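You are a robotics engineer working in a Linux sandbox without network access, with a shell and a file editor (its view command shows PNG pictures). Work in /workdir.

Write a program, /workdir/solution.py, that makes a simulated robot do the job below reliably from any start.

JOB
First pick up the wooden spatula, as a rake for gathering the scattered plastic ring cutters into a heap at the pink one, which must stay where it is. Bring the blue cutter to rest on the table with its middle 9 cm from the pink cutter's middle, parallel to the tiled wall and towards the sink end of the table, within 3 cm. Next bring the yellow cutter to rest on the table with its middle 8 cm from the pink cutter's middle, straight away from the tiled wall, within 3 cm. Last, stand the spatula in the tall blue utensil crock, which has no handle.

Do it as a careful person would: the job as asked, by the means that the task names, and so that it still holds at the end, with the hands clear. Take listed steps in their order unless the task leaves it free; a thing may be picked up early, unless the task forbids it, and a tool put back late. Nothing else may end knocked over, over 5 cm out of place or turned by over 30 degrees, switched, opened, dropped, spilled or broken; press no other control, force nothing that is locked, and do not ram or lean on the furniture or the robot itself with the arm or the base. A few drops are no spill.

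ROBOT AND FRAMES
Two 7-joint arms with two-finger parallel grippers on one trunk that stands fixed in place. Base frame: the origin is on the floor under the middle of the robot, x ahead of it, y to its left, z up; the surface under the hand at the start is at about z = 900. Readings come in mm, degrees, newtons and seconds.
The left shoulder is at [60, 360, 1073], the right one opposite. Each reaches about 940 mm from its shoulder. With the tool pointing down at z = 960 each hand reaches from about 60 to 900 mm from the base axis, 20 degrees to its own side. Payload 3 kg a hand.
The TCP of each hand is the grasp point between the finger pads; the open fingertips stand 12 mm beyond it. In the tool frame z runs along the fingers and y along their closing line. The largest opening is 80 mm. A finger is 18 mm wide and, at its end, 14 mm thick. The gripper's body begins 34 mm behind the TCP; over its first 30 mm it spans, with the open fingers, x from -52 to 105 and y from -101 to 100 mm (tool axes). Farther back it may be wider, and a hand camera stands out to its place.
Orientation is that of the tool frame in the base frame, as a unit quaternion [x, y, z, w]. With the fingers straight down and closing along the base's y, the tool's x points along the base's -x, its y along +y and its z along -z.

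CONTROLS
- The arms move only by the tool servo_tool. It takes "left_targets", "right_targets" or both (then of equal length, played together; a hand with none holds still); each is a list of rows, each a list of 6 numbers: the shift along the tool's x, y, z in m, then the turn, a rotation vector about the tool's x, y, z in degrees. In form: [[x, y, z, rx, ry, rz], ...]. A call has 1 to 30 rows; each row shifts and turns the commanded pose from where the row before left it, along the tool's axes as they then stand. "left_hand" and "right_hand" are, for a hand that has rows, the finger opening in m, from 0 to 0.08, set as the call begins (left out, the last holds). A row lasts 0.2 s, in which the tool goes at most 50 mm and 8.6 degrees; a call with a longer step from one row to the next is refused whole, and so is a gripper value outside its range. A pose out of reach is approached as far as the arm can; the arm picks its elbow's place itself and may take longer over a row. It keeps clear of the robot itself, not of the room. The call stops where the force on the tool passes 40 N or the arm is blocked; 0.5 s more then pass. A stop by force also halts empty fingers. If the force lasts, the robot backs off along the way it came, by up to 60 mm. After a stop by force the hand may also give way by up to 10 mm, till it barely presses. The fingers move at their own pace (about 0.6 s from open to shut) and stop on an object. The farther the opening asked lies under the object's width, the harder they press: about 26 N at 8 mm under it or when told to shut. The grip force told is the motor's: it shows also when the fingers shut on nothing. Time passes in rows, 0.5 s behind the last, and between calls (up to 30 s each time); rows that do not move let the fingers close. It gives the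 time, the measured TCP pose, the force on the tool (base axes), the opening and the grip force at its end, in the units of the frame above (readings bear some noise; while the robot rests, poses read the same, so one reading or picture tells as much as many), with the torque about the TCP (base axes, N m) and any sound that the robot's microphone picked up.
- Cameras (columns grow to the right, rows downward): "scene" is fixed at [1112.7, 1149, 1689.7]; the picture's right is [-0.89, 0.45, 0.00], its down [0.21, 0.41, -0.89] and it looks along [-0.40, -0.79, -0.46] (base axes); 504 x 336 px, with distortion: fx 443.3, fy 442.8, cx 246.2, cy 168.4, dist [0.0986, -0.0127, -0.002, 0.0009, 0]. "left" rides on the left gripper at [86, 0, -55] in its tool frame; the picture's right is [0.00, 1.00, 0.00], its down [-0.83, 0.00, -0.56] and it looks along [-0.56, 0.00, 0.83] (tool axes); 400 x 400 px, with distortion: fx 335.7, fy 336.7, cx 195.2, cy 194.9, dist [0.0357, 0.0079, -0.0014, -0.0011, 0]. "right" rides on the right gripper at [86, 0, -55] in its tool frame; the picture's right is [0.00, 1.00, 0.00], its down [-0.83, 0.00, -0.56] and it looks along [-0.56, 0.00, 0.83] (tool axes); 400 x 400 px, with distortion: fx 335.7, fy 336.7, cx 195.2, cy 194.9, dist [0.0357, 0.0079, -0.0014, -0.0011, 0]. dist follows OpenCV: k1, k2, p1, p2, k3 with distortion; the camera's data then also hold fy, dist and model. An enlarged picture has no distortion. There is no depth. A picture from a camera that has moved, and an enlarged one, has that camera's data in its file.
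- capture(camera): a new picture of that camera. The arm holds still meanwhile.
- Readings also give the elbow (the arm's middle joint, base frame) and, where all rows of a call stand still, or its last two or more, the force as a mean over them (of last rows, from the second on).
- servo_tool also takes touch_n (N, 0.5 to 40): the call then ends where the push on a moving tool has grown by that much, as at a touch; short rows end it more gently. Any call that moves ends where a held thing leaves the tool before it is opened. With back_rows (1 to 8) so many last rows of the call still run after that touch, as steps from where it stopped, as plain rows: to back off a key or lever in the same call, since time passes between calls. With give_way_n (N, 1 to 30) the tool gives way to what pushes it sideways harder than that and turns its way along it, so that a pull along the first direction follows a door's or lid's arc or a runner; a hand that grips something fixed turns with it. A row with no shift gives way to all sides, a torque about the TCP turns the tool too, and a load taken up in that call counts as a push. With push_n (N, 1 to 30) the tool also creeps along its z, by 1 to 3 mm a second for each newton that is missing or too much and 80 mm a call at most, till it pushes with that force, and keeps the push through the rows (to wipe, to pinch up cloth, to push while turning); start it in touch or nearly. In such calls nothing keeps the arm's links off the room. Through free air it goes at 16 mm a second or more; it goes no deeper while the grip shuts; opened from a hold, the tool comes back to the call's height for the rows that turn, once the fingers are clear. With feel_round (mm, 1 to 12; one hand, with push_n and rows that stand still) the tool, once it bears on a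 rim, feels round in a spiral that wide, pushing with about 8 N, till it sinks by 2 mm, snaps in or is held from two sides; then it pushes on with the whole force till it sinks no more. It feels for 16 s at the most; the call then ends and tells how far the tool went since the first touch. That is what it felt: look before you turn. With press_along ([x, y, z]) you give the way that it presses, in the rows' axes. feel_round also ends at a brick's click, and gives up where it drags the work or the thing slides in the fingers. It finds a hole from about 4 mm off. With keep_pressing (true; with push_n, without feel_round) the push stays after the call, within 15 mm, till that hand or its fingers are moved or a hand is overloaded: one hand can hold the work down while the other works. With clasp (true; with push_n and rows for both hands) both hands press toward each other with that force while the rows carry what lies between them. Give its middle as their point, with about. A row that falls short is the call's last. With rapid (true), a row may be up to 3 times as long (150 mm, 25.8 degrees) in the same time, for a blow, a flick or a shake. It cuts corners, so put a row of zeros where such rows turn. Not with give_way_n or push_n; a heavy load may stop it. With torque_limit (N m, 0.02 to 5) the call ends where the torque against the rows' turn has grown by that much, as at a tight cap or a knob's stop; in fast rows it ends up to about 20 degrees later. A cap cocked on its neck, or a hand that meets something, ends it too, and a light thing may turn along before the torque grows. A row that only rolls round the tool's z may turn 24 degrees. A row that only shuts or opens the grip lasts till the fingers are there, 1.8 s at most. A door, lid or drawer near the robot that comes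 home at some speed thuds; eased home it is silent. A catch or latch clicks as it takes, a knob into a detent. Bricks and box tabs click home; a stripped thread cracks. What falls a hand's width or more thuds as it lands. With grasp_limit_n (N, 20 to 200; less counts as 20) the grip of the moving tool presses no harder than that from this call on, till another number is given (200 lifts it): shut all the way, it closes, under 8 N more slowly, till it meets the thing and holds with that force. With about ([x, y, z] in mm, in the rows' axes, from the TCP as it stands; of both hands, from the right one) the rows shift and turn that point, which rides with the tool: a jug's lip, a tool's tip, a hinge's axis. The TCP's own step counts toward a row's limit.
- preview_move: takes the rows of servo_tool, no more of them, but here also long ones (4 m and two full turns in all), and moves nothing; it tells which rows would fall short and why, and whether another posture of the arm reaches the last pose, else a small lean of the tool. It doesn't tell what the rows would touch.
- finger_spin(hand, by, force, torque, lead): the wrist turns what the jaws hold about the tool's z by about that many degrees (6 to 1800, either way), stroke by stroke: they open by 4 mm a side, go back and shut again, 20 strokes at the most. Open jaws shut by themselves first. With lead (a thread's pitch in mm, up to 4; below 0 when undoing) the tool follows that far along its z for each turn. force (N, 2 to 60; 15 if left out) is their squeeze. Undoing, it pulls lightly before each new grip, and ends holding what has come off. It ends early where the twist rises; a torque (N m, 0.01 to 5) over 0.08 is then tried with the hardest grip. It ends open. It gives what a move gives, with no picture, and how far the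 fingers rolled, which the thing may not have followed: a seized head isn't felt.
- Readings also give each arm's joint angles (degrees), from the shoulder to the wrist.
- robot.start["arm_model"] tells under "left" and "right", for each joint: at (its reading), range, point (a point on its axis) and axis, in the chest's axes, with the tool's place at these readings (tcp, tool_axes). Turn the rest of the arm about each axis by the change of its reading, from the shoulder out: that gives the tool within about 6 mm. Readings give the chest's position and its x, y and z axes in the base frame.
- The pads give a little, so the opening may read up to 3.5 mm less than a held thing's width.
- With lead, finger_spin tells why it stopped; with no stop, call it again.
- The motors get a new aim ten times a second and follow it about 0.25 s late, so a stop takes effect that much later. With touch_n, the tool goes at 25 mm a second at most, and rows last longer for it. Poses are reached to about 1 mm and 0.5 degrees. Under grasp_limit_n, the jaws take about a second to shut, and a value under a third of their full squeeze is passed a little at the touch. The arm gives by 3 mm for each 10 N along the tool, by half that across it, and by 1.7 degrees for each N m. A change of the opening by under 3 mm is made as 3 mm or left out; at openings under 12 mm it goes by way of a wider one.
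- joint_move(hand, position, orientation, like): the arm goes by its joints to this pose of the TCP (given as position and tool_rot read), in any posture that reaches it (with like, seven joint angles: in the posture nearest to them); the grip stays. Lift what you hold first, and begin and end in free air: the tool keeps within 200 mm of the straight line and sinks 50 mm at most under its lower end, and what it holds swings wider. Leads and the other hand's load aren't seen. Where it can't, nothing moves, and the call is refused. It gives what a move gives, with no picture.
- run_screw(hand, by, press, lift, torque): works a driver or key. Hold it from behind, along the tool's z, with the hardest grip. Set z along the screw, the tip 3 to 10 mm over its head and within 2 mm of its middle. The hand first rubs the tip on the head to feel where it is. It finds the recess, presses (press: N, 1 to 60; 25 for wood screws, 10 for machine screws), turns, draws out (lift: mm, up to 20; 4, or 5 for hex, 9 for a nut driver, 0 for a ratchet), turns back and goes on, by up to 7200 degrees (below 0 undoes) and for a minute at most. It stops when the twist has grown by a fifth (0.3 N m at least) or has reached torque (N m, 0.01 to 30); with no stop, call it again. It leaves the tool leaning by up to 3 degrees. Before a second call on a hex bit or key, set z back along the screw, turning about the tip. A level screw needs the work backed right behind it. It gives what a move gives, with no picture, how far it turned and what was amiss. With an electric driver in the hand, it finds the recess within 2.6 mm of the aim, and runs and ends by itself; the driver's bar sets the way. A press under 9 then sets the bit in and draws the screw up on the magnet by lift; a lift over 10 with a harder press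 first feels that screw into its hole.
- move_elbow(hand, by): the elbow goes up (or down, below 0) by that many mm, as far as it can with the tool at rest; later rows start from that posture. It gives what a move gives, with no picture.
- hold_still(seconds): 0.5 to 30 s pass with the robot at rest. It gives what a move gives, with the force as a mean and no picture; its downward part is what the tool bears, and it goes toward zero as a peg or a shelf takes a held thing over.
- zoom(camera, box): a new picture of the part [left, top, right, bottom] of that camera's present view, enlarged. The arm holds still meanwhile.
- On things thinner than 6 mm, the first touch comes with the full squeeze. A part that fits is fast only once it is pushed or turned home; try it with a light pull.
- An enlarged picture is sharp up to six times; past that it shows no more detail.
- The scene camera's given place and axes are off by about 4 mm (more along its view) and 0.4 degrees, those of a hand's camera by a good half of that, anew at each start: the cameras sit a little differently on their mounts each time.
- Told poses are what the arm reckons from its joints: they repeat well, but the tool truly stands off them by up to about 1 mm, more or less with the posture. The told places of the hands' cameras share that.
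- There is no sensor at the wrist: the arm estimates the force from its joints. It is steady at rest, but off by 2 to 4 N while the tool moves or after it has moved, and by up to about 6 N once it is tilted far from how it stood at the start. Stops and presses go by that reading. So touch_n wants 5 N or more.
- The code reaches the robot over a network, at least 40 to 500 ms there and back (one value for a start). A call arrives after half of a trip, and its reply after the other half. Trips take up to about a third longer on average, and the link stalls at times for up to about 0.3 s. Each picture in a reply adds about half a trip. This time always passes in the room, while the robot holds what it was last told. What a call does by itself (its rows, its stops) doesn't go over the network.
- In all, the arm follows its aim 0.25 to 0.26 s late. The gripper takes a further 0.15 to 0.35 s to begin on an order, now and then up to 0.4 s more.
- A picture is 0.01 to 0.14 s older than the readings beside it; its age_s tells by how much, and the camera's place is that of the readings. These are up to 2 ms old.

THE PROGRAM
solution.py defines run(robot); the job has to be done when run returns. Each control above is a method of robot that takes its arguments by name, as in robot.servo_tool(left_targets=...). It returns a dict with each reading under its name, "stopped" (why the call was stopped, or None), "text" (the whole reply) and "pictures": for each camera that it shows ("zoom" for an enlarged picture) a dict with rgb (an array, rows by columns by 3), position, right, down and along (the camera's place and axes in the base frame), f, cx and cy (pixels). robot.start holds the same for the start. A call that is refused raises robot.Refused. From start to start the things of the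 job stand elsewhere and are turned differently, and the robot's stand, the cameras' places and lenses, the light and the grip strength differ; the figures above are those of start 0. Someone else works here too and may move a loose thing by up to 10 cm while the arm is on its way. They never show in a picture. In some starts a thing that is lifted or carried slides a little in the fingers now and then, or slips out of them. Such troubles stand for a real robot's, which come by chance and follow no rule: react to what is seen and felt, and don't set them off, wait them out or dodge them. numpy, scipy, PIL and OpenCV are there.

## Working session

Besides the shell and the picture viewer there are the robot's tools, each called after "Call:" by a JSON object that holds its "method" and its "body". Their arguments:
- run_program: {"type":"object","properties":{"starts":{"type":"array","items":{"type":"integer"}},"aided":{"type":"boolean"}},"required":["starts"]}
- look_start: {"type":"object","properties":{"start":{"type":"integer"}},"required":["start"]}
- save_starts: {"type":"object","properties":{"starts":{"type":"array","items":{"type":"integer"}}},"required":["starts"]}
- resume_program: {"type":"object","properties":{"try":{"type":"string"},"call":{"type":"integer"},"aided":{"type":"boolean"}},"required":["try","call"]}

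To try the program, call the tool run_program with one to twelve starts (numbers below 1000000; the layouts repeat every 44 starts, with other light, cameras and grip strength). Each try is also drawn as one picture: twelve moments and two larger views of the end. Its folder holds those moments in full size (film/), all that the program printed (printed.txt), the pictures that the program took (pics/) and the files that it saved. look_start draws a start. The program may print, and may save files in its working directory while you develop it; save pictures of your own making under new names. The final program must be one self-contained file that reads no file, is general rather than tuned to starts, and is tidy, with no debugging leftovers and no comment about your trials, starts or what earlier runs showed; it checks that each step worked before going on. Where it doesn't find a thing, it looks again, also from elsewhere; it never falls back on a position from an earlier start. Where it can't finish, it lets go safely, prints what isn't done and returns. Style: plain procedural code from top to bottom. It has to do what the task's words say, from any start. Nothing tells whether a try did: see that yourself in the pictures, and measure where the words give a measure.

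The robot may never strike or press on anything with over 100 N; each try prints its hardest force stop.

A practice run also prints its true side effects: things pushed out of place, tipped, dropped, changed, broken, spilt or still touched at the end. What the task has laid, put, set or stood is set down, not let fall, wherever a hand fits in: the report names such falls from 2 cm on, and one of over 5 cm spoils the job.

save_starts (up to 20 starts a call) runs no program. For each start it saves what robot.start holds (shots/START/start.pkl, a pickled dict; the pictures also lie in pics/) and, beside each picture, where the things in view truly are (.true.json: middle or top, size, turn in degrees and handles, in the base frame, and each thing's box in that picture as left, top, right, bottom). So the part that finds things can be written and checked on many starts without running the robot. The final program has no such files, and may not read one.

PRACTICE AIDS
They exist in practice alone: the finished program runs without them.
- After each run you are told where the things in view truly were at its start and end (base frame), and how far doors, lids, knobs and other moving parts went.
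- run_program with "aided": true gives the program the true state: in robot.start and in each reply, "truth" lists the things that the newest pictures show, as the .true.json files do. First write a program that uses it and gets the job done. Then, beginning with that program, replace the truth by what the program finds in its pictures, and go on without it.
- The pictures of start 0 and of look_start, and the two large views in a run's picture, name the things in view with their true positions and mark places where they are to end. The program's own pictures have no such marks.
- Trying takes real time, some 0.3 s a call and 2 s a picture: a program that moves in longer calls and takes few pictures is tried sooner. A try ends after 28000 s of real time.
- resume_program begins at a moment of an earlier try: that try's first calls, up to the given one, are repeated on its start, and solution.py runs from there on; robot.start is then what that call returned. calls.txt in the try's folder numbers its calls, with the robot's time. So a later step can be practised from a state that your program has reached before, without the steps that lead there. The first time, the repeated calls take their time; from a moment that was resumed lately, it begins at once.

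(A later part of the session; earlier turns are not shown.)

```bash
cd /workdir && cat src/a_head.py src/b_see.py
```

```text
"""Rake two ring cutters up to the pink one with the wooden spatula, then stand it in the crock.

One hand works with the spatula while the camera of the other hand watches the blade and the cutters.
Lengths are in mm and angles in degrees.  A hand's pose is (x, y, z, heading, pitch): at pitch 0 the
fingers point down, and a positive pitch tips them towards the heading.  A grip is (reach, slant, roll):
how far the blade's tip is from the finger pads, the angle from the fingers to the spatula (positive
towards the hand's camera), and the turn of the spatula about its own axis.
"""
import cv2
import numpy as np
from scipy.optimize import least_squares
from scipy.spatial.transform import Rotation

TABLE = 900.0
UP = np.array([0.0, 0.0, 1.0])
OTHER = {"left": "right", "right": "left"}

# Radius and height of the round things, and of the room that a spatula standing in the crock may take up.
SHAPE = {"pink": (39.5, 34.0), "blue": (30.5, 34.0), "yellow": (23.5, 34.0), "crock": (61.0, 160.0),
         "handle": (100.0, 300.0)}
RINGS = ("pink", "blue", "yellow")
ROUND = (*RINGS, "crock")

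# Hue range and saturation range after white balance.
COLOUR = {
    "pink": (330, 351, 0.33, 0.85),
    "blue": (182, 205, 0.42, 1.0),
    "yellow": (36, 56, 0.58, 1.0),
    "crock": (207, 255, 0.37, 1.0),
    "wood": (24, 41, 0.28, 0.62),
}

# Half width of the spatula against the distance from the tip of its blade.
LENGTH = 297.0
PROFILE = np.array([(0, 10), (5, 28), (45, 28), (59, 19), (71, 9), (77, 6.5), (256, 6.5), (266, 8),
                    (283, 10), (293, 8), (297, 3)])
STATIONS = np.r_[0, 5:80:8, 95:260:20, 270, 283, 293, 297]
OUTLINE = np.array([(s, side * np.interp(s, *PROFILE.T)) for s in STATIONS for side in (1, -1)]
                   + [(0, 0), (2, 19), (2, -19)])

# Balls (x, y, z, radius) that wrap the hand in its own frame, and (station, side, radius) for the spatula.
HAND_BALLS = np.array([(0, side * 27, 0, 11) for side in (1, -1)] + [(0, side * 32, -22, 14) for side in (1, -1)]
                      + [(0, y, -58, 24) for y in range(-78, 79, 26)] + [(0, y, -76, 33) for y in (-68, -23, 23, 68)]
                      + [(-33, 0, -66, 26), (86, 0, -62, 30), (45, 0, -90, 25),
                         (0, 0, -135, 48), (0, 0, -190, 55), (0, 0, -250, 52)], float)
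SPATULA_BALLS = np.array([(station, side, 4) for station in (3, 24, 45) for side in (-24, 0, 24)]
                         + [(station, 0, 10) for station in range(70, 297, 28)] + [(3, 0, 4)], float)
# Balls along the arm: the shares of shoulder, elbow and wrist in each centre, and the radius.
ARM_BALLS = np.array([(1 / 3, 2 / 3, 0, 75), (0, 1, 0, 80), (0, 2 / 3, 1 / 3, 75), (0, 1 / 3, 2 / 3, 85),
                      (0, 0, 1, 75)])
SHOULDER_ROOM = 160.0
CAMERA = np.array([86.0, 0.0, -55.0])
CAMERA_PITCH = 34.0
PADS = 10.0
WRIST_BACK, WRIST_ASIDE, ARM_LENGTH = 207.0, 88.0, 714.0
GRASP_RANGE, RAKE_RANGE = 920.0, 865.0

# Kitchen things stand along the wall, under cupboards: the arms keep to the front strip of the counter.
FREE_DEPTH = 530.0
CLUTTER_TOP, CUPBOARD_BOTTOM = TABLE + 300, TABLE + 500

# Where the left hand goes for a first look round (x, y, heading, pitch); the right hand mirrors it.
SURVEY = ((400, 280, 20, 30), (350, 260, 0, -20), (330, 300, -40, -5), (330, 380, 40, -25), (500, 240, 0, -35))

BEST_GRIP = np.array([243.0, 50.0, 0.0])
SHORT_GRIP = 150.0
TOUCH = 7.0
SKIM, HOVER = 7.0, 52.0
CARRY = (TABLE + HOVER, TABLE + 90, TABLE + 205)
STANDOFF, STROKE = 18.0, 110.0
CLOSE_ENOUGH, LEEWAY, SHARP = 13.0, 19.0, 9.0
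MOST_STEPS = 120

RANDOM = np.random.default_rng(0)


class GiveUp(Exception):
    """The job cannot go on."""


# ---------------------------------------------------------------- geometry

def unit(vectors):
    return vectors / np.maximum(np.linalg.norm(vectors, axis=-1, keepdims=True), 1e-9)


def direction(azimuth, elevation=0.0):
    a, e = np.broadcast_arrays(np.radians(azimuth), np.radians(elevation))
    return np.stack([np.cos(a) * np.cos(e), np.sin(a) * np.cos(e), np.sin(e)], -1)


def azimuth(vectors):
    return np.degrees(np.arctan2(vectors[..., 1], vectors[..., 0]))


def wrap(angle):
    return (angle + 180) % 360 - 180


def level_distance(a, b):
    return np.linalg.norm(a[..., :2] - b[..., :2], axis=-1)


def segment_distance(point, a, b):
    run = b - a
    share = np.clip(((point - a) * run).sum(-1) / np.maximum((run * run).sum(-1), 1e-9), 0, 1)
    return np.linalg.norm(a + share[..., None] * run - point, axis=-1)


def search(cost, start, spread, rounds=10, count=120):
    """Minimise a batched cost by drawing ever closer round the best trials."""
    mean, cover = np.array(start, float), np.diag(np.square(spread)).astype(float)
    for _ in range(rounds):
        trials = RANDOM.multivariate_normal(mean, cover, count)
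        trials[0] = mean
        steps = trials[np.argsort(cost(trials))[:count // 10]] - mean
        mean, cover = mean + steps.mean(0), 0.15 * cover + 0.85 * steps.T @ steps / len(steps)
    return mean


# ---------------------------------------------------------------- pictures

def develop(picture, camera, shift=(0, 0)):
    """The picture with its colours balanced on the dark, neutral counter."""
    image = cv2.GaussianBlur(picture["rgb"].astype(np.float32), (0, 0), 0.7) / 255
    patches = cv2.blur(image, (5, 5))[::4, ::4].reshape(-1, 3)
    low, high = patches.min(1), patches.max(1)
    grey = patches[(low > 0.07) & (high < 0.5) & (low > 0.6 * high)]
    if len(grey) > 100:
        image /= np.median(grey / grey.mean(1, keepdims=True), 0)
    view = {key: np.array(picture[key], float) for key in ("position", "right", "down", "along")}
    view["camera"] = camera
    view["lens"] = np.array([[picture["f"], 0, picture["cx"] + shift[0]],
                             [0, picture.get("fy", picture["f"]), picture["cy"] + shift[1]], [0, 0, 1]])
    view["dist"] = np.array(picture.get("dist", np.zeros(5)), float)
    view["hsv"] = cv2.cvtColor(image, cv2.COLOR_RGB2HSV)
    view["blobs"] = {}
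    return view


def rays(view, pixels):
    flat = cv2.undistortPoints(np.array(pixels, float).reshape(-1, 1, 2), view["lens"], view["dist"])[:, 0]
    return unit(flat[:, :1] * view["right"] + flat[:, 1:] * view["down"] + view["along"])


def on_level(view, pixels, z):
    lines = rays(view, pixels)
    return view["position"] + lines * (z - view["position"][2]) / np.minimum(lines[:, 2:], -0.02)


def project(view, points):
    """The pixels at which points appear, and the mm per pixel there."""
    offset = points - view["position"]
    depth = np.maximum(offset @ view["along"], 1.0)
    flat = np.clip(np.stack([offset @ view["right"], offset @ view["down"]], -1) / depth[..., None], -2, 2)
    square = (flat * flat).sum(-1, keepdims=True)
    flat *= np.maximum(1 + view["dist"][0] * square + view["dist"][1] * square ** 2, 0.8)
    return flat * view["lens"].diagonal()[:2] + view["lens"][:2, 2], depth / view["lens"][0, 0]


def sample(view, image, points):
    """An image's values at a table of points (NaN outside the picture), and the mm per pixel there."""
    pixels, scale = project(view, points)
    return cv2.remap(image.astype(np.float32), pixels.astype(np.float32), None, cv2.INTER_LINEAR,
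                     borderValue=np.nan), scale


def blobs(view, colour):
    """The pixels of each patch of a colour, and everywhere the distance to the edge of the patches."""
    if colour not in view["blobs"]:
        hue, saturation, value = cv2.split(view["hsv"])
        least_hue, most_hue, least_saturation, most_saturation = COLOUR[colour]
        if colour == "wood":
            bleached = np.clip((value - 0.85) / 0.15, 0, 1)
            most_hue, least_saturation = most_hue + 19 * bleached, least_saturation - 0.05 * bleached
        mask = ((hue > least_hue) & (hue < most_hue) & (saturation > least_saturation)
                & (saturation < most_saturation))
        chroma = saturation * value * mask
        mask &= (chroma > 0.07) & (chroma > 0.35 * cv2.dilate(chroma, np.ones((3, 3))))
        count, labels = cv2.connectedComponents(cv2.dilate(mask.astype(np.uint8), np.ones((7, 7))))
        labels *= mask
        sizes = np.bincount(labels.ravel(), minlength=count)
        largest = [label for label in 1 + np.argsort(-sizes[1:])[:4] if sizes[label] >= 25]
        patches = [np.argwhere(labels == label)[:, ::-1] for label in largest]
        solid = np.isin(labels, largest).astype(np.uint8)
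        if colour in RINGS:
            for patch in patches:
                cv2.fillConvexPoly(solid, cv2.convexHull(patch.astype(np.int32)), 1)
        outside, inside = (cv2.distanceTransform(part, cv2.DIST_L2, 3) for part in (1 - solid, solid))
        view["blobs"][colour] = patches, np.minimum(np.where(solid, 0.5 - inside, outside - 0.5), 400)
    return view["blobs"][colour]


def misfit(view, colour, outlines, tolerance):
    """For each outline point: 0 on the edge of a patch of the colour, up to 1 far from it or unseen."""
    pixels, scale = sample(view, blobs(view, colour)[1], outlines)
    error = np.square(pixels * scale / np.hypot(tolerance, scale))
    return np.nan_to_num(error / (1 + error), nan=1.0)


def round_outline(view, name, near):
    """The outline of the coloured part of a round thing that stands near a place, from its foot."""
    radius, height = SHAPE[name]
    towards = azimuth(view["position"] - near)
    spread = np.degrees(np.arccos(min(radius / level_distance(view["position"], near), 1.0)))
    front, back = np.linspace(-spread, spread, 2 + int(spread / 8)), np.linspace(spread, 360 - spread, 14)
    sides = [radius * direction(towards + side) + share * height * UP
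             for side in (-spread, spread) for share in np.linspace(0, 1, 2 + int(height / 20))[1:-1]]
    if name == "crock":
        foot, rim = radius * direction(towards + front) + 4 * UP, radius * direction(towards + front) - 3 * UP
    else:
        foot, rim = radius * direction(towards + front), (radius - 1.5) * direction(towards + back)
    return np.vstack([foot, rim + height * UP, sides])


def find_round(views, name, counter=None):
    """The foot of a cutter or of the crock from the view that shows it best, or None, and how far off it may be."""
    radius, height = SHAPE[name]
    best, best_doubt = None, np.inf
    for view in views:
        for patch in blobs(view, name)[0]:
            spots = on_level(view, patch[::1 + len(patch) // 200], TABLE + height / 2)
            foot = spots.mean(0) - height / 2 * UP
            scale = project(view, foot)[1]
            if (not radius < np.ptp(spots, axis=0).max() < 4 * (radius + height) or np.hypot(*foot[:2]) > 1400
                    or len(patch) * scale ** 2 < 0.4 * radius * height
                    or counter is not None and counter_margin(counter, foot) < -90):
                continue

            def cost(trials):
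                return misfit(view, name, outline + np.pad(trials, ((0, 0), (0, 1)))[:, None], tolerance).mean(1)

            for tolerance, spread, rounds in ((radius / 5, radius / 2, 6), (2 + radius / 25, 3.0, 4)):
                outline = round_outline(view, name, foot) + TABLE * UP
                foot[:2] = search(cost, foot[:2], [spread] * 2, rounds, count=70)
            match = 1 - cost(foot[None, :2])[0]
            shown, expected = (cv2.convexHull(pixels.astype(np.float32))
                               for pixels in (patch, project(view, outline + foot * (1, 1, 0))[0]))
            excess = cv2.contourArea(shown) / (cv2.contourArea(expected) + 1.5 * cv2.arcLength(expected, True))
            sight = view["position"] - foot
            doubt = 0.011 * sight @ sight / sight[2] + 40 * max(0.75 - match, 0)
            TRACE.append(("round", name, foot, match, view, excess))
            if match > 0.52 and excess < 1.15 and doubt < best_doubt:
                best, best_doubt = foot, doubt
    return best, best_doubt


def camera_shifts(views, counter):
    """The pixel shift of each hand's camera that makes its sightings of the round things agree."""
    hands = list(OTHER)
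    sightings = [(view, index, find_round([view], name, counter)[0])
                 for view in views for index, name in enumerate(ROUND)]
    sightings = [sighting for sighting in sightings if sighting[2] is not None]
    guess = np.zeros((2 + len(ROUND), 2))
    for _, index, foot in sightings:
        guess[2 + index] = foot[:2]

    def errors(values):
        values = values.reshape(-1, 2)
        gaps = [project(view, np.r_[values[2 + index], TABLE])[0] - project(view, foot)[0]
                + values[hands.index(view["camera"])] for view, index, foot in sightings]
        return np.vstack([*gaps, 0.25 * values[:2]]).ravel()

    return dict(zip(hands, least_squares(errors, guess.ravel(), loss="soft_l1").x.reshape(-1, 2)))


def spatula_outline(tip, axis, across):
    """Outline points for spatulas whose axes point from the handle to the tip."""
    return tip[:, None] - OUTLINE[:, :1] * axis[:, None] + OUTLINE[:, 1:] * across[:, None]


def lying(places):
    """Tip, axis and cross direction of spatulas at (x, y, yaw, tilt) with the lower end on the counter."""
    axis = direction(places[:, 2], places[:, 3])
    middle = np.c_[places[:, :2], TABLE + 6 + LENGTH / 2 * np.abs(axis[:, 2])]
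    return middle + LENGTH / 2 * axis, axis, direction(places[:, 2] + 90)


def lying_misfit(view, places, tolerance):
    return misfit(view, "wood", spatula_outline(*lying(places)), tolerance).mean(1)


def find_spatula(views, things):
    """Where the spatula lies, as (x, y, yaw, tilt), and whether the views are enough to be sure of its tilt."""
    def fit(views, start, tolerance, tilt_spread):
        return search(lambda trials: np.mean([lying_misfit(view, trials, tolerance) for view in views], 0)
                      + 0.004 * np.abs(trials[:, 3]), start, [8, 8, 3, tilt_spread], rounds=9)

    found = []
    for view in views:
        fits = []
        for patch in blobs(view, "wood")[0][:2]:
            spots = on_level(view, patch[::1 + len(patch) // 300], TABLE + 6)[:, :2]
            middle = spots.mean(0)
            line = np.linalg.svd(spots - middle, full_matrices=False)[2][0]
            along = (spots - middle) @ line
            if not 100 < np.ptp(along) < 450 or np.hypot(*middle) > 1200:
                continue
            for shift in (along.max() - LENGTH / 2, along.min() + LENGTH / 2):
                for yaw in (azimuth(line), azimuth(-line)):
                    place = fit([view], [*(middle + shift * line), yaw, 0], 5.0, 4)
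                    tip, axis, _ = (part[0] for part in lying(place[None]))
                    spine = sample(view, blobs(view, "wood")[1], tip - STATIONS[:, None, None] * axis)[0]
                    if (spine < 0.5).mean() > 0.6 and abs(axis @ unit(tip - view["position"])) < 0.92:
                        fits.append((1 - lying_misfit(view, place[None], 3.0)[0], place, view))
        found += [best for best in sorted(fits, key=lambda entry: -entry[0])[:1] if best[0] > 0.58]
    if not found:
        return None, False
    place = max(found, key=lambda entry: entry[0])[1]
    agreeing = [view for _, other, view in found
                if level_distance(place, other) < 80 and abs(wrap(place[2] - other[2])) < 30]
    ends = place[:2] + np.outer((-LENGTH / 2, LENGTH / 2), direction(place[2])[:2])
    if any(segment_distance(foot[:2], *ends) < SHAPE[name][0] + 35 for name, foot in things.items()):
        return fit(agreeing, place, 6.0, 6), len(agreeing) > 1
    return fit(agreeing, place * (1, 1, 1, 0), 6.0, 0), True


def wood_spot(view):
    """Where on the counter the largest patch of wood in view would lie, or None."""
    for patch in blobs(view, "wood")[0][:1]:
        spot = on_level(view, patch, TABLE).mean(0)
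        if len(patch) * project(view, spot)[1] ** 2 > 1000 and np.hypot(*spot[:2]) < 1200:
            return spot
    return None


def find_wall(views):
    """The level direction away from the tiled wall, from the straight edges and grout lines in view."""
    starts, ends = [], []
    for view in views:
        grey = cv2.createCLAHE(4.0, (4, 4)).apply(cv2.convertScaleAbs(view["hsv"][..., 2], alpha=240))
        lines = cv2.createLineSegmentDetector().detect(grey)[0]
        lines = np.zeros((1, 4)) if lines is None else lines[:, 0]
        starts.append(rays(view, lines[:, :2]))
        ends.append(rays(view, lines[:, 2:]))
    starts, ends = np.vstack(starts), np.vstack(ends)
    lengths = np.linalg.norm(ends - starts, axis=1)
    starts, ends, lengths = starts[lengths > 0.04], ends[lengths > 0.04], lengths[lengths > 0.04]
    middles, normals = unit(starts + ends), unit(np.cross(starts, ends))
    turns = np.arange(0, 360, 0.5)
    expected = unit(np.cross(middles[:, None], direction(turns)))
    skew = np.degrees(np.linalg.norm(np.cross(expected, normals[:, None]), axis=-1))
    votes = lengths[:, None] * np.exp(-np.square(skew / 1.5))
    square = turns[np.argmax(votes.sum(0).reshape(4, -1).sum(0))]
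    choices = square + 90 * np.arange(4)
    tiles = [votes[(middles[:, 2] > -0.5) & (middles @ direction(away) < -0.4), int((away + 90) % 360 * 2)].sum()
             for away in choices]
    TRACE.append(("wall", square, np.round(tiles, 2)))
    return direction(choices[np.argmax(tiles)])


def find_counter(views, origin, away):
    """The counter's axes, and how far its dark top reaches from a place on it to the end and to the front."""
    sinkward = np.cross(UP, away)
    steps = np.arange(0, 900, 4.0)

    def edge(outward, sideways, offsets):
        points = origin + steps[:, None, None] * outward + offsets[:, None] * sideways
        pale = np.array([sample(view, (view["hsv"][..., 2] > 0.42) & (view["hsv"][..., 1] < 0.3), points)[0]
                         for view in views])
        share = np.nansum(pale, (0, 2)) / np.maximum(np.isfinite(pale).sum((0, 2)), 1)
        rise = np.convolve(share, np.repeat((0, 1 / 3, -1 / 8), (5, 3, 8)), "same")
        rise[:10] = 0
        TRACE.append(("edge", rise.max()))
        return steps[np.argmax(rise)] if rise.max() > 0.33 else None

    front = edge(away, sinkward, np.arange(-300, 160, 10.0))
    end = None if front is None else edge(sinkward, away, front - np.arange(30, 300, 10.0))
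    return None if end is None else {"origin": origin, "sinkward": sinkward, "away": away, "end": end, "front": front}


def counter_depth(counter, points):
    return counter["front"] - (points - counter["origin"]) @ counter["away"]


def counter_margin(counter, points):
    """How far points lie inside the free strip of the counter."""
    depth = counter_depth(counter, points)
    to_end = counter["end"] - (points - counter["origin"]) @ counter["sinkward"]
    return np.minimum(np.minimum(depth, FREE_DEPTH - depth), to_end)


def find_grip(view, pose, grip):
    """How the spatula now sits in the fingers of a hand that the view shows, or None.

    What the view shows badly, such as the end of a blade seen edge on, is kept near its old value.
    """
    tip, axis, across = held(pose, grip)
    line = unit(tip - view["position"])
    blind = np.maximum(1 - np.abs([line @ np.cross(axis, across), line @ across, 1]) / 0.35, 0)
    weights = (0.001, 0.001, 0.002) + blind * (0.02, 0.01, 0)

    def errors(trials, tolerance):
        return misfit(view, "wood", spatula_outline(*held(pose, trials)), tolerance)

    def cost(trials, tolerance):
        return errors(trials, tolerance).mean(1) + np.abs(trials - grip) @ weights

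    slides, swings = np.meshgrid(np.arange(-60, 61, 6.0), np.arange(-40, 41, 2.0))
    trials = grip + np.c_[slides.ravel(), swings.ravel(), np.zeros(slides.size)]
    best = search(lambda trials: cost(trials, 4.0), trials[np.argmin(cost(trials, 8.0))], [6, 2, 8], 7, 80)
    match = 1 - errors(best[None], 4.0)[0]
    TRACE.append(("grip", best, match[OUTLINE[:, 0] < 80].mean(), match.mean()))
    return best if match[OUTLINE[:, 0] < 80].mean() > 0.58 and match.mean() > 0.45 else None


def wood_in_crock(view, crock):
    """Whether the view shows a handle that comes out of the crock's mouth."""
    pixels = np.vstack([np.zeros((1, 2)), *blobs(view, "wood")[0]])
    radius, height = SHAPE["crock"]
    in_mouth = level_distance(on_level(view, pixels, TABLE + height), crock) < radius - 8
    return in_mouth.sum() * project(view, crock + height * UP)[1] ** 2 > 80
```

```bash
cd /workdir && cat src/c_move.py src/d_look.py | head -c 29500
```

```text
# ---------------------------------------------------------------- arms

def tool_frames(poses):
    heading, pitch = poses[..., 3], poses[..., 4]
    return np.stack([-direction(heading, pitch), direction(heading + 90), direction(heading, pitch - 90)], -1)


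def hand_frame(job, hand):
    return Rotation.from_quat(job["reading"][hand + "_tool_rot"]).as_matrix()


def hand_pose(job, hand):
    frame = hand_frame(job, hand)
    heading = azimuth(frame[:, 1]) - 90
    pitch = np.degrees(np.arctan2(frame[:, 2] @ direction(heading), -frame[2, 2]))
    return np.r_[job["reading"][hand + "_position"], heading, pitch]


def held(poses, grips):
    """Tip, axis and cross direction of the spatula in a hand."""
    heading, pitch = poses[..., 3], poses[..., 4]
    reach, slant, roll = grips[..., :1], grips[..., 1], np.radians(grips[..., 2:])
    axis = direction(heading, pitch - 90 - slant)
    across = np.cos(roll) * direction(heading + 90) + np.sin(roll) * direction(heading, pitch - slant)
    return poses[..., :3] + PADS * direction(heading, pitch - 90) + reach * axis, axis, across


def tip_shift(poses, grip):
    """What to add to a hand's poses to have them name the place of the spatula's tip, if it holds one."""
    shift = np.zeros_like(poses)
    if grip is not None:
        shift[..., :3] = held(poses, grip)[0] - poses[..., :3]
    return shift


def arm_chain(job, hand, joints):
    """Tool position, tool frame, joint points and joint axes for rows of joint angles."""
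    arm = job["arms"][hand]
    turn, shift = np.tile(np.eye(3), (len(joints), 1, 1)), np.array(job["reading"]["chest position"])
    points, axes = [], []
    for point, axis, angle in zip(arm["point"], arm["axis"], np.radians(joints - arm["at"]).T):
        points.append(turn @ point + shift)
        axes.append(turn @ axis)
        turn = turn @ Rotation.from_rotvec(np.outer(angle, axis)).as_matrix()
        shift = points[-1] - turn @ point
    return turn @ arm["tcp"] + shift, turn @ arm["tool_axes"].T, np.stack(points, 1), np.stack(axes, 1)


def solve(job, hand, joints, poses, rounds=4, elbow=1.0):
    """The nearest joint angles that bring the hand to poses, and by how much they miss; elbow weighs its sway."""
    frames, ease = tool_frames(poses), np.array([1, 1, elbow, 1, 1, 1, 1])[:, None]
    for _ in range(rounds):
        position, frame, points, axes = arm_chain(job, hand, joints)
        turn = Rotation.from_matrix(frames @ frame.transpose(0, 2, 1)).as_rotvec()
        error = np.hstack([(poses[:, :3] - position) / 300, turn])
        effect = ease * np.concatenate([np.cross(axes, position[:, None] - points) / 300, axes], 2)
        step = ease * effect @ np.linalg.solve(effect.transpose(0, 2, 1) @ effect + 2e-3 * np.eye(6), error[..., None])
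        joints = np.clip(joints + np.clip(np.degrees(step[..., 0]), -25, 25), *job["arms"][hand]["range"].T)
    return joints, 300 * np.linalg.norm(error, axis=1)


def plain_posture(job, hand, poses):
    """Joint angles with the elbow up that bring the hand to poses, and by how much they miss."""
    arm = job["arms"][hand]
    sense, middle = arm["axis"][0, 2], arm["range"][6].mean()
    joints = np.tile([0.0, 0, 0, 95, 0, 90, 0], (len(poses), 1))
    joints[:, 0] = sense * azimuth(poses[:, :3] - WRIST_BACK * tool_frames(poses)[..., 2] - arm["shoulder"])
    joints[:, 6] = middle + wrap(joints[:, 0] - sense * poses[:, 3] - middle)
    return solve(job, hand, joints, poses, 12, 0.2)


def track(job, hand, joints, paths):
    """The joint angles along paths of poses, and the worst miss."""
    angles, worst = [], 0.0
    for poses in paths.transpose(1, 0, 2):
        joints, miss = solve(job, hand, joints, poses)
        angles.append(joints)
        worst = np.maximum(worst, miss)
    return np.stack(angles, 1), worst


def strain(job, hand, joints):
    """0 for an easy posture; 1 or more near a joint's stop, with the arm stretched or the wrist straight."""
    low, high = job["arms"][hand]["range"].T
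    room = np.minimum(joints - low, high - joints).min(-1)
    return np.maximum.reduce([(28 - room) / 22, (55 - joints[..., 3]) / 22, (35 - joints[..., 5]) / 30,
                              np.zeros_like(room)])


def stretch(job, hand, poses):
    """The least distance from the shoulder to the wrist with the hand in these poses."""
    fingers = tool_frames(poses)[..., 2]
    offset = poses[..., :3] - WRIST_BACK * fingers - job["arms"][hand]["shoulder"]
    return np.hypot((offset * fingers).sum(-1), np.linalg.norm(np.cross(offset, fingers), axis=-1) - WRIST_ASIDE)


def tool_balls(places, frames, grip):
    """Centres and radii of the balls round a hand and what it holds; the spatula's two ends come last."""
    balls = HAND_BALLS
    if grip is not None:
        tip, axis, across = held(np.zeros(5), grip)
        wood = tip - SPATULA_BALLS[:, :1] * axis + SPATULA_BALLS[:, 1:2] * across
        balls = np.vstack([balls, np.c_[wood @ tool_frames(np.zeros(5)), SPATULA_BALLS[:, 2]]])
    return places[..., None, :] + balls[:, :3] @ frames.swapaxes(-1, -2), balls[:, 3]


def posed_balls(poses, grip=None):
    return tool_balls(poses[..., :3], tool_frames(poses), grip)


def body_balls(job, hand, joints, grip):
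    """The balls round a whole arm, from the shoulder to what the hand holds."""
    places, frames, points, _ = arm_chain(job, hand, joints.reshape(-1, 7))
    centres, radii = tool_balls(places, frames, grip)
    centres = np.concatenate([ARM_BALLS[:, :3] @ points[:, (1, 3, 4)], centres], 1)
    return centres.reshape(*joints.shape[:-1], -1, 3), np.r_[ARM_BALLS[:, 3], radii]


def resting_balls(job, hand):
    joints = np.array([job["reading"][hand + "_joint angles"]])
    return body_balls(job, hand, joints, job["grip"] if job["holder"] == hand else None)


def clearance(job, centres, radii, skip=None):
    """The least gap between balls and the things on the counter or along the wall, which leave room round a cutter."""
    height = centres[..., 2]
    to_wall = to_things = np.full(height.shape, 500.0)
    if "crock" not in job["things"]:
        to_things = height - TABLE - SHAPE["crock"][1]
    if job["counter"] is not None:
        to_wall = np.maximum(FREE_DEPTH - counter_depth(job["counter"], centres),
                             np.minimum(height - CLUTTER_TOP, CUPBOARD_BOTTOM - height))
    for name, foot in job["things"].items():
        beside, above = level_distance(centres, foot) - SHAPE[name][0], height - TABLE - SHAPE[name][1]
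        if name in RINGS:
            to_wall = np.maximum(to_wall, 55 - beside)
        if name != skip:
            to_things = np.minimum(to_things, np.where((beside > 0) & (above > 0), np.hypot(beside, above),
                                                       np.maximum(beside, above)))
    return (np.minimum(to_wall, to_things) - radii).min(-1)


def shoulder_gap(job, centres, radii):
    """The least gap between balls and the posts that carry the arms."""
    return np.min([segment_distance(centres, arm["shoulder"], arm["shoulder"] * (1, 1, 0)) - SHOULDER_ROOM - radii
                   for arm in job["arms"].values()], (0, -1))


def ball_gap(centres, radii, other_centres, other_radii):
    """The least gap between each set of balls and all balls of the other arm."""
    others = other_centres.reshape(-1, 3)
    square = (centres ** 2).sum(-1)[..., None] + (others ** 2).sum(-1) - 2 * centres @ others.T
    return (np.sqrt(np.maximum(square, 0)) - radii[:, None] - np.resize(other_radii, len(others))).min((-2, -1))


def fall_risk(job, centres):
    """The chance that a spatula that left the fingers would topple out of reach, or hard onto the pink cutter."""
    tip, ways = centres[..., -1:, :], direction(np.arange(0, 360, 30))
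    odds = np.exp(12 * unit(centres[..., -2, :] - centres[..., -1, :]) @ ways.T)
    height = np.clip(tip[..., 2] - TABLE, 0, 200)
    landing = tip + (150 + 0.5 * height[..., None]) * ways
    in_reach = GRASP_RANGE - np.min([level_distance(landing, arm["shoulder"]) for arm in job["arms"].values()], 0)
    lost = np.clip(0.5 - np.minimum(counter_margin(job["counter"], landing), in_reach) / (130 + 0.6 * height), 0, 1)
    near_pink = segment_distance(job["things"]["pink"][:2], tip[..., :2], (tip + LENGTH * ways)[..., :2])
    return (odds * np.maximum(lost, 0.15 * np.clip((80 - near_pink) / 40, 0, 1))).sum(-1) / odds.sum(-1)


def fill_in(routes, count):
    """Routes with each leg cut into steps, without their first waypoint."""
    return np.concatenate([np.linspace(routes[:, leg], routes[:, leg + 1], count + 1, axis=1)[:, 1:]
                           for leg in range(routes.shape[1] - 1)], 1)


def close_to(poses, pose, distance, turn):
    return (level_distance(poses, pose) < distance) & (np.abs(wrap(poses[..., 3:] - pose[3:])).max(-1) < turn)


def try_routes(job, hand, routes, swung, grip, touching, busy):
    """Think routes through: what they cost on top (endless if they fail), and the joint angles on the way.

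    A route runs from where the hand is up to a level, across to above its first stop, then through its stops.
    Where swung is set, the arm goes across by its joints and ends in its plain posture.
    """
    now = np.tile(job["reading"][hand + "_joint angles"], (len(routes), 1))
    paths = fill_in(routes, 4)
    paths -= tip_shift(paths, grip)
    rising, miss = track(job, hand, now, paths[:, 1:4:2])
    high_enough = swung & (routes[:, 1, 2] < routes[:, 0, 2] + 3)
    rising[high_enough], miss[high_enough] = now[0], 0
    kept, plain = solve(job, hand, rising[:, -1], paths[:, 7], 6), plain_posture(job, hand, paths[:, 7])
    over = np.where(swung[:, None], plain[0], kept[0])
    working, later_miss = track(job, hand, over, paths[:, 8:])
    angles = np.concatenate([rising, np.linspace(rising[:, -1], over, 21, axis=1)[:, 1:], working], 1)
    miss = np.maximum.reduce([miss, np.where(swung, plain[1], kept[1]), later_miss])
    strains = strain(job, hand, working).max(1)

    centres, radii = body_balls(job, hand, np.concatenate([now[:, None], angles], 1), grip)
    gaps = np.hstack([clearance(job, centres[:, :-4], radii), clearance(job, centres[:, -4:], radii, touching)])
    gaps = np.minimum(gaps, shoulder_gap(job, centres[..., 2:, :], radii[2:]) + 10)
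    gaps[:, 3:23] = np.minimum(gaps[:, 3:23], (centres[:, 3:23, :, 2] - radii).min(-1) - TABLE - 26)
    seconds = np.abs(over - rising[:, -1]).max(1) / 42
    costs = seconds + 4 * strains
    if busy is not None:
        to_arm = ball_gap(centres, radii, *resting_balls(job, OTHER[hand]))
        costs += np.maximum(np.minimum(to_arm[:, 0], 62) - to_arm.min(1), 0) / 5
        gaps = np.minimum(gaps, to_arm - 10)
        gaps[:, -1] = np.minimum(gaps[:, -1], ball_gap(centres[:, -1], radii, *busy) - 30)
    gaps[:, :9] += max(0.0, 6 - gaps[0, 0]) * np.clip(np.linspace(1.6, 0, 9), 0, 1)
    costs += np.maximum(14 - gaps[:, 5:].min(1), 0) / 2
    if grip is not None:
        costs += 10 * (seconds + 1) * fall_risk(job, centres[:, 3:23:2]).mean(1)
    TRACE.append(("why", len(routes), (miss < 4).sum(), (gaps.min(1) > 4).sum(), (strains < 1).sum()))
    return np.where((miss < 4) & (gaps.min(1) > 4) & (strains < 1), costs, np.inf), angles


def plan(job, hand, stops, costs, levels, grip=None, touching=None, busy=None):
    """The cheapest move through one row of stops that the arm can make clear of everything, or None.

    Costs are in seconds.  With a grip, the stops name the spatula's tip.  The last leg may touch the thing
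    named by touching.  With busy, the move keeps off the other arm and ends clear of the balls in busy.
    """
    start = hand_pose(job, hand)
    start += tip_shift(start, grip)
    poses = stops - tip_shift(stops, grip)
    centres, radii = posed_balls(poses, grip)
    costs = costs + direction(stops[:, -1, 3]) @ job["bias"]
    failures = sum(close_to(stops[:, 0], stop, 50, 20) for stop in job["failed"][hand])
    costs += np.where(failures > 1, np.inf, 15 * failures)
    if grip is not None:
        costs += 40 * fall_risk(job, centres[:, -2:]).mean(1)
    possible = (np.isfinite(costs) & (stretch(job, hand, poses).max(1) < ARM_LENGTH)
                & (clearance(job, centres, radii, touching).min(1) > 4))
    if busy is not None:
        possible &= ball_gap(centres[:, -1], radii, *busy) > 30

    near = close_to(stops[:, 0], start, 45, 25)
    choices = np.r_[np.flatnonzero(possible & near), np.flatnonzero(possible)]
    swung = np.tile(np.arange(len(choices)) >= (possible & near).sum(), len(levels))
    choices, levels = np.tile(choices, len(levels)), np.repeat(levels, len(choices))
    routes = np.concatenate([np.tile(start, (len(choices), 2, 1)), stops[choices, :1], stops[choices]], 1)
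    routes[:, 1:3, 2] = np.maximum(routes[:, 1:3, 2], levels[:, None])
    routes[:, 2:, 3] += (start[3] + wrap(routes[:, 2, 3] - start[3]) - routes[:, 2, 3])[:, None]
    costs = costs[choices] + 1.5 * swung + (routes[:, 1:3, 2] - routes[:, (0, 3), 2]).sum(1) / 150
    least = costs + np.abs(routes[:, 2, 3] - start[3]) / 90

    order, move = np.argsort(least), None
    for count, batch in enumerate(order[begin:begin + 50] for begin in range(0, min(len(order), 700), 50)):
        if move is not None and least[batch[0]] > move["cost"] - count:
            break
        extra, angles = try_routes(job, hand, routes[batch], swung[batch], grip, touching, busy)
        best = np.argmin(costs[batch] + extra)
        index = batch[best]
        if costs[index] + extra[best] < (np.inf if move is None else move["cost"]):
            move = {"route": routes[index, 1:], "choice": choices[index], "cost": costs[index] + extra[best],
                    "swing": angles[best, 21] if swung[index] else None,
                    "balls": body_balls(job, hand, angles[best, 1::2], grip)}
            TRACE.append(("q", angles[best, -1]))
    return move


def even_steps(places, frames, step):
    """The indices, with fractions, at which a finely sampled way has gone on by one row of the servo."""
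    turns = Rotation.from_matrix(frames[:-1].transpose(0, 2, 1) @ frames[1:]).magnitude()
    effort = np.maximum(np.linalg.norm(np.diff(places, axis=0), axis=1) / step, np.degrees(turns) / 7.4)
    spent = np.r_[0, np.cumsum(effort + 1e-6)]
    return np.interp(np.linspace(0, spent[-1], 2 + int(spent[-1]))[1:], spent, np.arange(len(spent)))


def steer(job, hand, places, frames, **options):
    """Send the hand through places and frames that lie one row apart; true if it got to the last."""
    places = np.vstack([job["reading"][hand + "_position"], places])
    frames = np.vstack([[hand_frame(job, hand)], frames])
    shifts = np.einsum("nij,ni->nj", frames[:-1], np.diff(places, axis=0))
    turns = Rotation.from_matrix(frames[:-1].transpose(0, 2, 1) @ frames[1:]).as_rotvec(degrees=True)
    rows = np.hstack([shifts / 1000, turns]).tolist()
    for begin in range(0, len(rows), 30):
        job["reading"] = job["robot"].servo_tool(**{hand + "_targets": rows[begin:begin + 30]}, **options)
        skew = Rotation.from_matrix(hand_frame(job, hand).T @ frames[:begin + 31][-1]).magnitude()
        if (job["reading"]["stopped"] or np.degrees(skew) > 4
                or np.linalg.norm(job["reading"][hand + "_position"] - places[:begin + 31][-1]) > 8):
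            return False
    return True


def follow(job, hand, route, grip=None, step=44.0, **options):
    """Take the hand through waypoints (of the spatula's tip, with a grip); true if it got to the last."""
    pose = hand_pose(job, hand)
    route = np.vstack([pose + tip_shift(pose, grip), route])
    route[1:, 3] += route[0, 3] + wrap(route[1, 3] - route[0, 3]) - route[1, 3]
    now = Rotation.from_matrix(hand_frame(job, hand))
    roll = (now.inv() * Rotation.from_matrix(tool_frames(pose))).as_rotvec(degrees=True)
    shares = np.linspace(0, 1, 1 + int((np.linalg.norm(roll) + 7.1) / 8))[1:]
    frames = [(now * Rotation.from_rotvec(share * roll, degrees=True)).as_matrix() for share in shares]
    places = [pose[:3]] * len(frames)
    for start, end in zip(route, route[1:]):
        if np.abs(end - start).max() > 0.3 or not places and np.array_equal(end, route[-1]):
            poses = np.linspace(start, end, 21)
            poses -= tip_shift(poses, grip)
            poses = start + np.outer(even_steps(poses[:, :3], tool_frames(poses), step) / 20, end - start)
            poses -= tip_shift(poses, grip)
            places, frames = places + list(poses[:, :3]), frames + list(tool_frames(poses))
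    return steer(job, hand, places, frames, **options)


def swing(job, hand, joints):
    """Lead the hand the way it goes when all joints turn evenly to these angles; true if it got there."""
    start = np.array(job["reading"][hand + "_joint angles"])
    places, frames, _, _ = arm_chain(job, hand, np.linspace(start, joints, 61))
    offset, shares = job["reading"][hand + "_position"] - places[0], even_steps(places, frames, 42.0) / 60
    places, frames, points, _ = arm_chain(job, hand, start + np.outer(shares, joints - start))
    if not steer(job, hand, places + np.outer(1 - shares, offset), frames):
        return False
    TRACE.append(("drift", job["reading"][hand + "_joint angles"] - joints))
    if np.linalg.norm(job["reading"][hand + "_elbow"] - points[-1, 3]) > 60:
        job["reading"] = job["robot"].move_elbow(hand=hand, by=400)
    return not job["reading"]["stopped"]


def draw_back(job, hand, grip):
    """Take a hand that is stuck a short step away if it lacks room or its arm is stretched, and level it."""
    steps = 60 * direction(*np.meshgrid(np.arange(0, 360, 30), (15, 55))).reshape(-1, 3)
    poses = hand_pose(job, hand) + np.pad(steps, ((1, 0), (0, 2)))
    balls = posed_balls(poses, grip)
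    gaps = np.minimum.reduce([clearance(job, *balls), shoulder_gap(job, *balls),
                              ball_gap(*balls, *resting_balls(job, OTHER[hand])) - 40])
    costs = np.maximum(stretch(job, hand, poses) + 60 - ARM_LENGTH, 0) + 4 * np.maximum(20 - gaps, 0)
    costs[0] -= 10
    steer(job, hand, np.linspace(poses[0], poses[np.argmin(costs)], 4)[1:, :3], [hand_frame(job, hand)] * 3)
    follow(job, hand, hand_pose(job, hand)[None])


def travel(job, hand, move, stops, grip=None):
    """Make a planned move as far as so many of its stops; true if the hand got there."""
    rise, route = move["route"][:1], move["route"][1:2 + stops]
    pose = hand_pose(job, hand)
    if move["swing"] is None:
        arrived = follow(job, hand, np.vstack([rise, route]), grip)
    else:
        arrived = rise[0, 2] < (pose + tip_shift(pose, grip))[2] + 3 or follow(job, hand, rise, grip)
        arrived = arrived and swing(job, hand, move["swing"])
        if arrived and np.ptp(route, axis=0).max() > 1:
            arrived = follow(job, hand, route, grip)
    if not arrived and (grip is None or holds_something(job, hand)):
        job["failed"][hand].append(move["route"][2])
        draw_back(job, hand, grip)
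    return arrived


def set_fingers(job, hand, opening):
    job["reading"] = job["robot"].servo_tool(**{hand + "_targets": [[0.0] * 6] * 3, hand + "_hand": opening / 1000})


def holds_something(job, hand):
    return 5 < job["reading"][hand + "_gripper_width"] < 25 and job["reading"][hand + "_grip_force"] > 5


# ---------------------------------------------------------------- looking

def capture(job, camera):
    picture = job["robot"].capture(camera=camera)["pictures"][camera]
    return develop(picture, camera, job["shifts"].get(camera, (0, 0)))


def nearer_hand(job, point):
    return min(OTHER, key=lambda hand: level_distance(job["arms"][hand]["shoulder"], point))


def camera_places(poses):
    return poses[..., :3] + tool_frames(poses) @ CAMERA


def spatula_points(blade):
    """The parts of a held spatula that a camera has to see."""
    tip, axis, _ = blade
    return [tip - 15 * axis, tip - 60 * axis, tip - 150 * axis]


def aim_camera(job, hand, points, busy=None, blade=None, avoid=()):
    """Bring a free hand to where its camera sees the points, unless it does already; true if it moved.

    busy is the planned move of the other arm, blade the spatula as it is to be seen, and avoid lists
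    camera places that were tried before.
    """
    points = np.array(points, float)
    shoulder = job["arms"][hand]["shoulder"]
    places = np.stack(np.meshgrid(np.arange(200, 760, 90.0), np.sign(shoulder[1]) * np.arange(-230, 680, 100),
                                  TABLE + np.arange(280, 600, 100)), -1).reshape(-1, 3)
    lines = unit((points.min(0) + points.max(0)) / 2 - places)
    poses = np.c_[0 * places, azimuth(lines), np.degrees(np.arcsin(lines[:, 2])) + 96 - CAMERA_PITCH]
    poses[:, :3] = places - camera_places(poses)
    poses = np.vstack([hand_pose(job, hand), poses[poses[:, 0] > 230]])

    cameras, heading, pitch = camera_places(poses)[:, None], poses[:, 3:4], poses[:, 4:] + CAMERA_PITCH
    sight = unit(points - cameras)
    ahead = np.maximum((sight * direction(heading, pitch - 90)).sum(-1), 0.01)
    side, low = ((sight * axis).sum(-1) / ahead for axis in (direction(heading + 90), direction(heading, pitch)))
    framed = (np.abs(side) < 0.47) & (low > -0.47) & ((low < 0.2) | (low < 0.42) & (np.abs(side) < 0.2))
    costs = 8.0 * (~framed).sum(1)

    centres, radii = resting_balls(job, OTHER[hand]) if busy is None else busy["balls"]
    screens = centres[-3::2] if len(centres) > 1 else centres
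    screen_radii = np.tile(radii + 8, len(screens))
    screens = screens.reshape(-1, 3)
    crock = job["things"].get("crock")
    if crock is not None and level_distance(points, crock).min() > SHAPE["crock"][0]:
        screens, screen_radii = np.vstack([screens, crock + 50 * UP, crock + 120 * UP]), np.r_[screen_radii, 80, 80]
    elif crock is not None:
        costs += np.maximum(210 - level_distance(cameras[:, 0], crock), 0) / 12
    gaps = segment_distance(screens, cameras[:, :, None], (points - 30 * sight)[:, :, None]) - screen_radii
    costs += 5.0 * (gaps.min(-1) < 0).sum(1)
    costs += np.linalg.norm(points - cameras, axis=-1).mean(1) / 120 + 6 * np.maximum(0.65 + sight[..., 2].mean(1), 0)
    if blade is not None:
        tip, axis, across = blade
        line = unit(tip - cameras[:, 0])
        face = np.cross(axis, across)
        facing = line @ face
        costs += 25 * np.maximum(0.42 - np.abs(line @ across), 0) + 30 * np.maximum(0.45 - np.abs(facing), 0)
        costs += 8 * np.maximum(np.sign(facing) * face[2], 0)
    for place in avoid:
        alike = (unit(points.mean(0) - cameras[:, 0]) @ unit(points.mean(0) - place))
        costs += 12 * np.clip((alike - 0.6) / 0.4, 0, 1)
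    costs += np.maximum(np.abs(wrap(poses[:, 3] - azimuth(poses[:, :3] - shoulder))) - 70, 0) / 30
    costs += np.maximum(-np.sign(shoulder[1]) * poses[:, 1], 0) / 80
    costs[0] -= 1.5

    move = plan(job, hand, poses[:, None], costs, [0, TABLE + 480], busy=(centres, radii))
    if move is None or move["choice"] == 0 and move["swing"] is None:
        return False
    travel(job, hand, move, 1)
    return True


def note_things(job, views, tries=0):
    """Take over the places of the round things in view, and tell which of them are now known well enough.

    A coarse view counts only if it contradicts what is known, and more is put up with after some tries.
    If the pink cutter has moved while the spatula was nowhere near it, it now belongs at its new place.
    """
    seen, things, doubts = set(), job["things"], job["doubts"]
    for name in ROUND:
        foot, doubt = find_round(views, name, job["counter"])
        if foot is None:
            continue
        if doubt < max(doubts[name], SHARP) or level_distance(foot, things[name]) > 2 * doubt:
            things[name], doubts[name] = foot, doubt
        if doubts[name] < SHARP + 4 * tries:
            seen.add(name)
    if "pink" in seen and job["pink_home"] is not None:
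        shift = level_distance(things["pink"], job["pink_home"])
        if 30 < shift < 115 and not job["near_pink"]:
            job["pink_home"] = things["pink"]
        job["near_pink"] &= shift > LEEWAY
    return seen


def disturb(job, start, end, doubt):
    """Note that the spatula may have nudged the cutters near a line."""
    for ring in RINGS:
        if segment_distance(job["things"][ring][:2], start[:2], end[:2]) < SHAPE[ring][0] + 110:
            job["doubts"][ring] += doubt
            job["near_pink"] |= ring == "pink"


def search_spots(job, last_seen, find):
    """Where to look for a thing, and how widely: where it was, where the fixed camera shows it, along the counter."""
    counter = job["counter"]
    if last_seen is not None:
        yield np.r_[last_seen[:2], TABLE], 0
    for spot, spread in ((find([capture(job, "scene")]), 30), (last_seen, 130)):
        if spot is not None:
            yield np.r_[spot[:2], TABLE], spread
    for back in range(150, 1200, 250):
        for depth in (140, 380):
            yield (counter["origin"] + (counter["end"] - back) * counter["sinkward"]
                   + (counter["front"] - depth) * counter["away"]), 170


def around(spot, spread):
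    return spot + spread * direction(np.arange(0, 360, 90 if spread else 360))


def free_hand(job, spot):
    return nearer_hand(job, spot) if job["holder"] is None else OTHER[job["holder"]]


def look_for(job, name):
    """Look for a round thing until it is seen well, and give that view."""
    def find(views):
        return find_round(views, name, job["counter"])[0]

    tried = []
    for spot, spread in search_spots(job, job["things"].get(name), find):
        for _ in range(2):
            hand = free_hand(job, spot)
            aim_camera(job, hand, [*around(spot, spread), spot + SHAPE[name][1] * UP], avoid=tried[-1:])
            view = capture(job, hand)
            if name in note_things(job, [view], len(tried)):
                return view
            tried.append(view["position"])
            spot, spread = find([view]), 0
            if spot is None:
                break
    raise GiveUp(f"the {name}{' cutter' if name in RINGS else ''} is not to be seen")


def stands_in_crock(job):
    """Whether the spatula's handle comes out of the crock; if so, the arms keep clear of it from now on."""
    crock, tried = job["things"]["crock"], []
    hand = nearer_hand(job, crock)
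    job["things"]["handle"] = crock
    for _ in range(3):
        aim_camera(job, hand, crock + np.outer((40, 160, 220), UP), avoid=tried)
        view = capture(job, hand)
        note_things(job, [view])
        if wood_in_crock(view, job["things"]["crock"]):
            return True
        tried.append(view["position"])
    del job["things"]["handle"]
    return False


def look_for_spatula(job):
    """Where the spatula lies, from two sides if it can be seen so."""
    for spot, spread in search_spots(job, job["spatula"], lambda views: find_spatula(views, {})[0]):
        views, place, hand = [], None, nearer_hand(job, spot)
        while len(views) < 3 and (place is not None or spot is not None):
            if place is None:
                points = around(spot, max(spread, 130))
            else:
                tip, axis, _ = lying(place[None])
                points = np.vstack([tip, tip - LENGTH * axis])
            aim_camera(job, hand, points, avoid=[view["position"] for view in views])
            views.append(capture(job, hand))
            note_things(job, views[-1:])
            (place, sure), spot = find_spatula(views, job["things"]), wood_spot(views[-1])
            if sure:
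                break
        if place is not None:
            job["spatula"] = place
            return place
    raise GiveUp("the spatula is not to be seen on the counter")


def survey(job):
    """Find the wall, the counter's edges, the cutters and the crock, and correct the hands' cameras."""
    pictures = job["reading"]["pictures"]
    views = [develop(pictures[hand], hand) for hand in OTHER]
    scene = develop(pictures["scene"], "scene")
    for count, (ahead, aside, heading, pitch) in enumerate(SURVEY):
        for hand, side in (("left", 1), ("right", -1)):
            follow(job, hand, np.array([[ahead, side * aside, TABLE + 500, side * heading, pitch]]))
            views.append(capture(job, hand))
        pink = find_round(views, "pink")[0] if count else None
        if pink is not None:
            job["counter"] = find_counter(views, pink, find_wall(views + [scene]))
        if job["counter"] is not None:
            break
    else:
        raise GiveUp("the pink cutter or the counter's edges are not to be seen")
    note_things(job, [scene])
    seen = note_things(job, views)
    for name in reversed(ROUND):
        if name not in seen:
            views.append(look_for(job, name))
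            seen |= note_things(job, views[-1:])

    for hand in OTHER:
        tried = []
        for _ in range(3):
            aim_camera(job, hand, [job["things"]["pink"]], avoid=tried)
            views.append(capture(job, hand))
            tried.append(views[-1]["position"])
        park(job, hand)
    job["shifts"] = camera_shifts(views, job["counter"])
    for view in views:
        view["lens"][:2, 2] += job["shifts"][view["camera"]]
    job["doubts"] = dict.fromkeys(ROUND, np.inf)
    note_things(job, views)
    job["survey"], job["spatula"] = views, find_spatula(views, job["things"])[0]


def park(job, hand):
    """Take a free hand up and to its own side; true if it got there."""
    side = np.sign(jo
```

```bash
cd /workdir && cat src/c_move.py src/d_look.py | tail -c +29501
```

```text
b["arms"][hand]["shoulder"][1])
    stops = np.array([[[ahead, side * aside, TABLE + 450, 0, 0]] for ahead in (380, 480) for aside in (380, 480)])
    move = plan(job, hand, stops, np.zeros(len(stops)), [0, TABLE + 400], busy=resting_balls(job, OTHER[hand]))
    return move is not None and travel(job, hand, move, 1)


def watch(job):
    """Measure the grip and the things that are due through the free hand's camera; true if the grip was seen."""
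    hand, tried, missing = job["holder"], [], job["due"] | {"grip"}
    for _ in range(5):
        view = capture(job, OTHER[hand])
        missing -= note_things(job, [view], len(tried))
        grip = find_grip(view, hand_pose(job, hand), job["grip"])
        if grip is not None:
            job["grip"] = grip
            missing.discard("grip")
        if not missing:
            return True
        blade = held(hand_pose(job, hand), job["grip"])
        points = spatula_points(blade) + [job["things"][name] + SHAPE[name][1] / 2 * UP for name in missing - {"grip"}]
        tried.append(view["position"])
        if not aim_camera(job, OTHER[hand], points[0 if "grip" in missing or len(tried) == 1 else 3:], None,
                          blade if "grip" in missing else None, tried):
            job["reading"] = job["robot"].hold_still(seconds=0.5)
        if not holds_something(job, hand):
            return False
    for name in missing - {"grip"}:
        look_for(job, name)
    return "grip" not in missing
```

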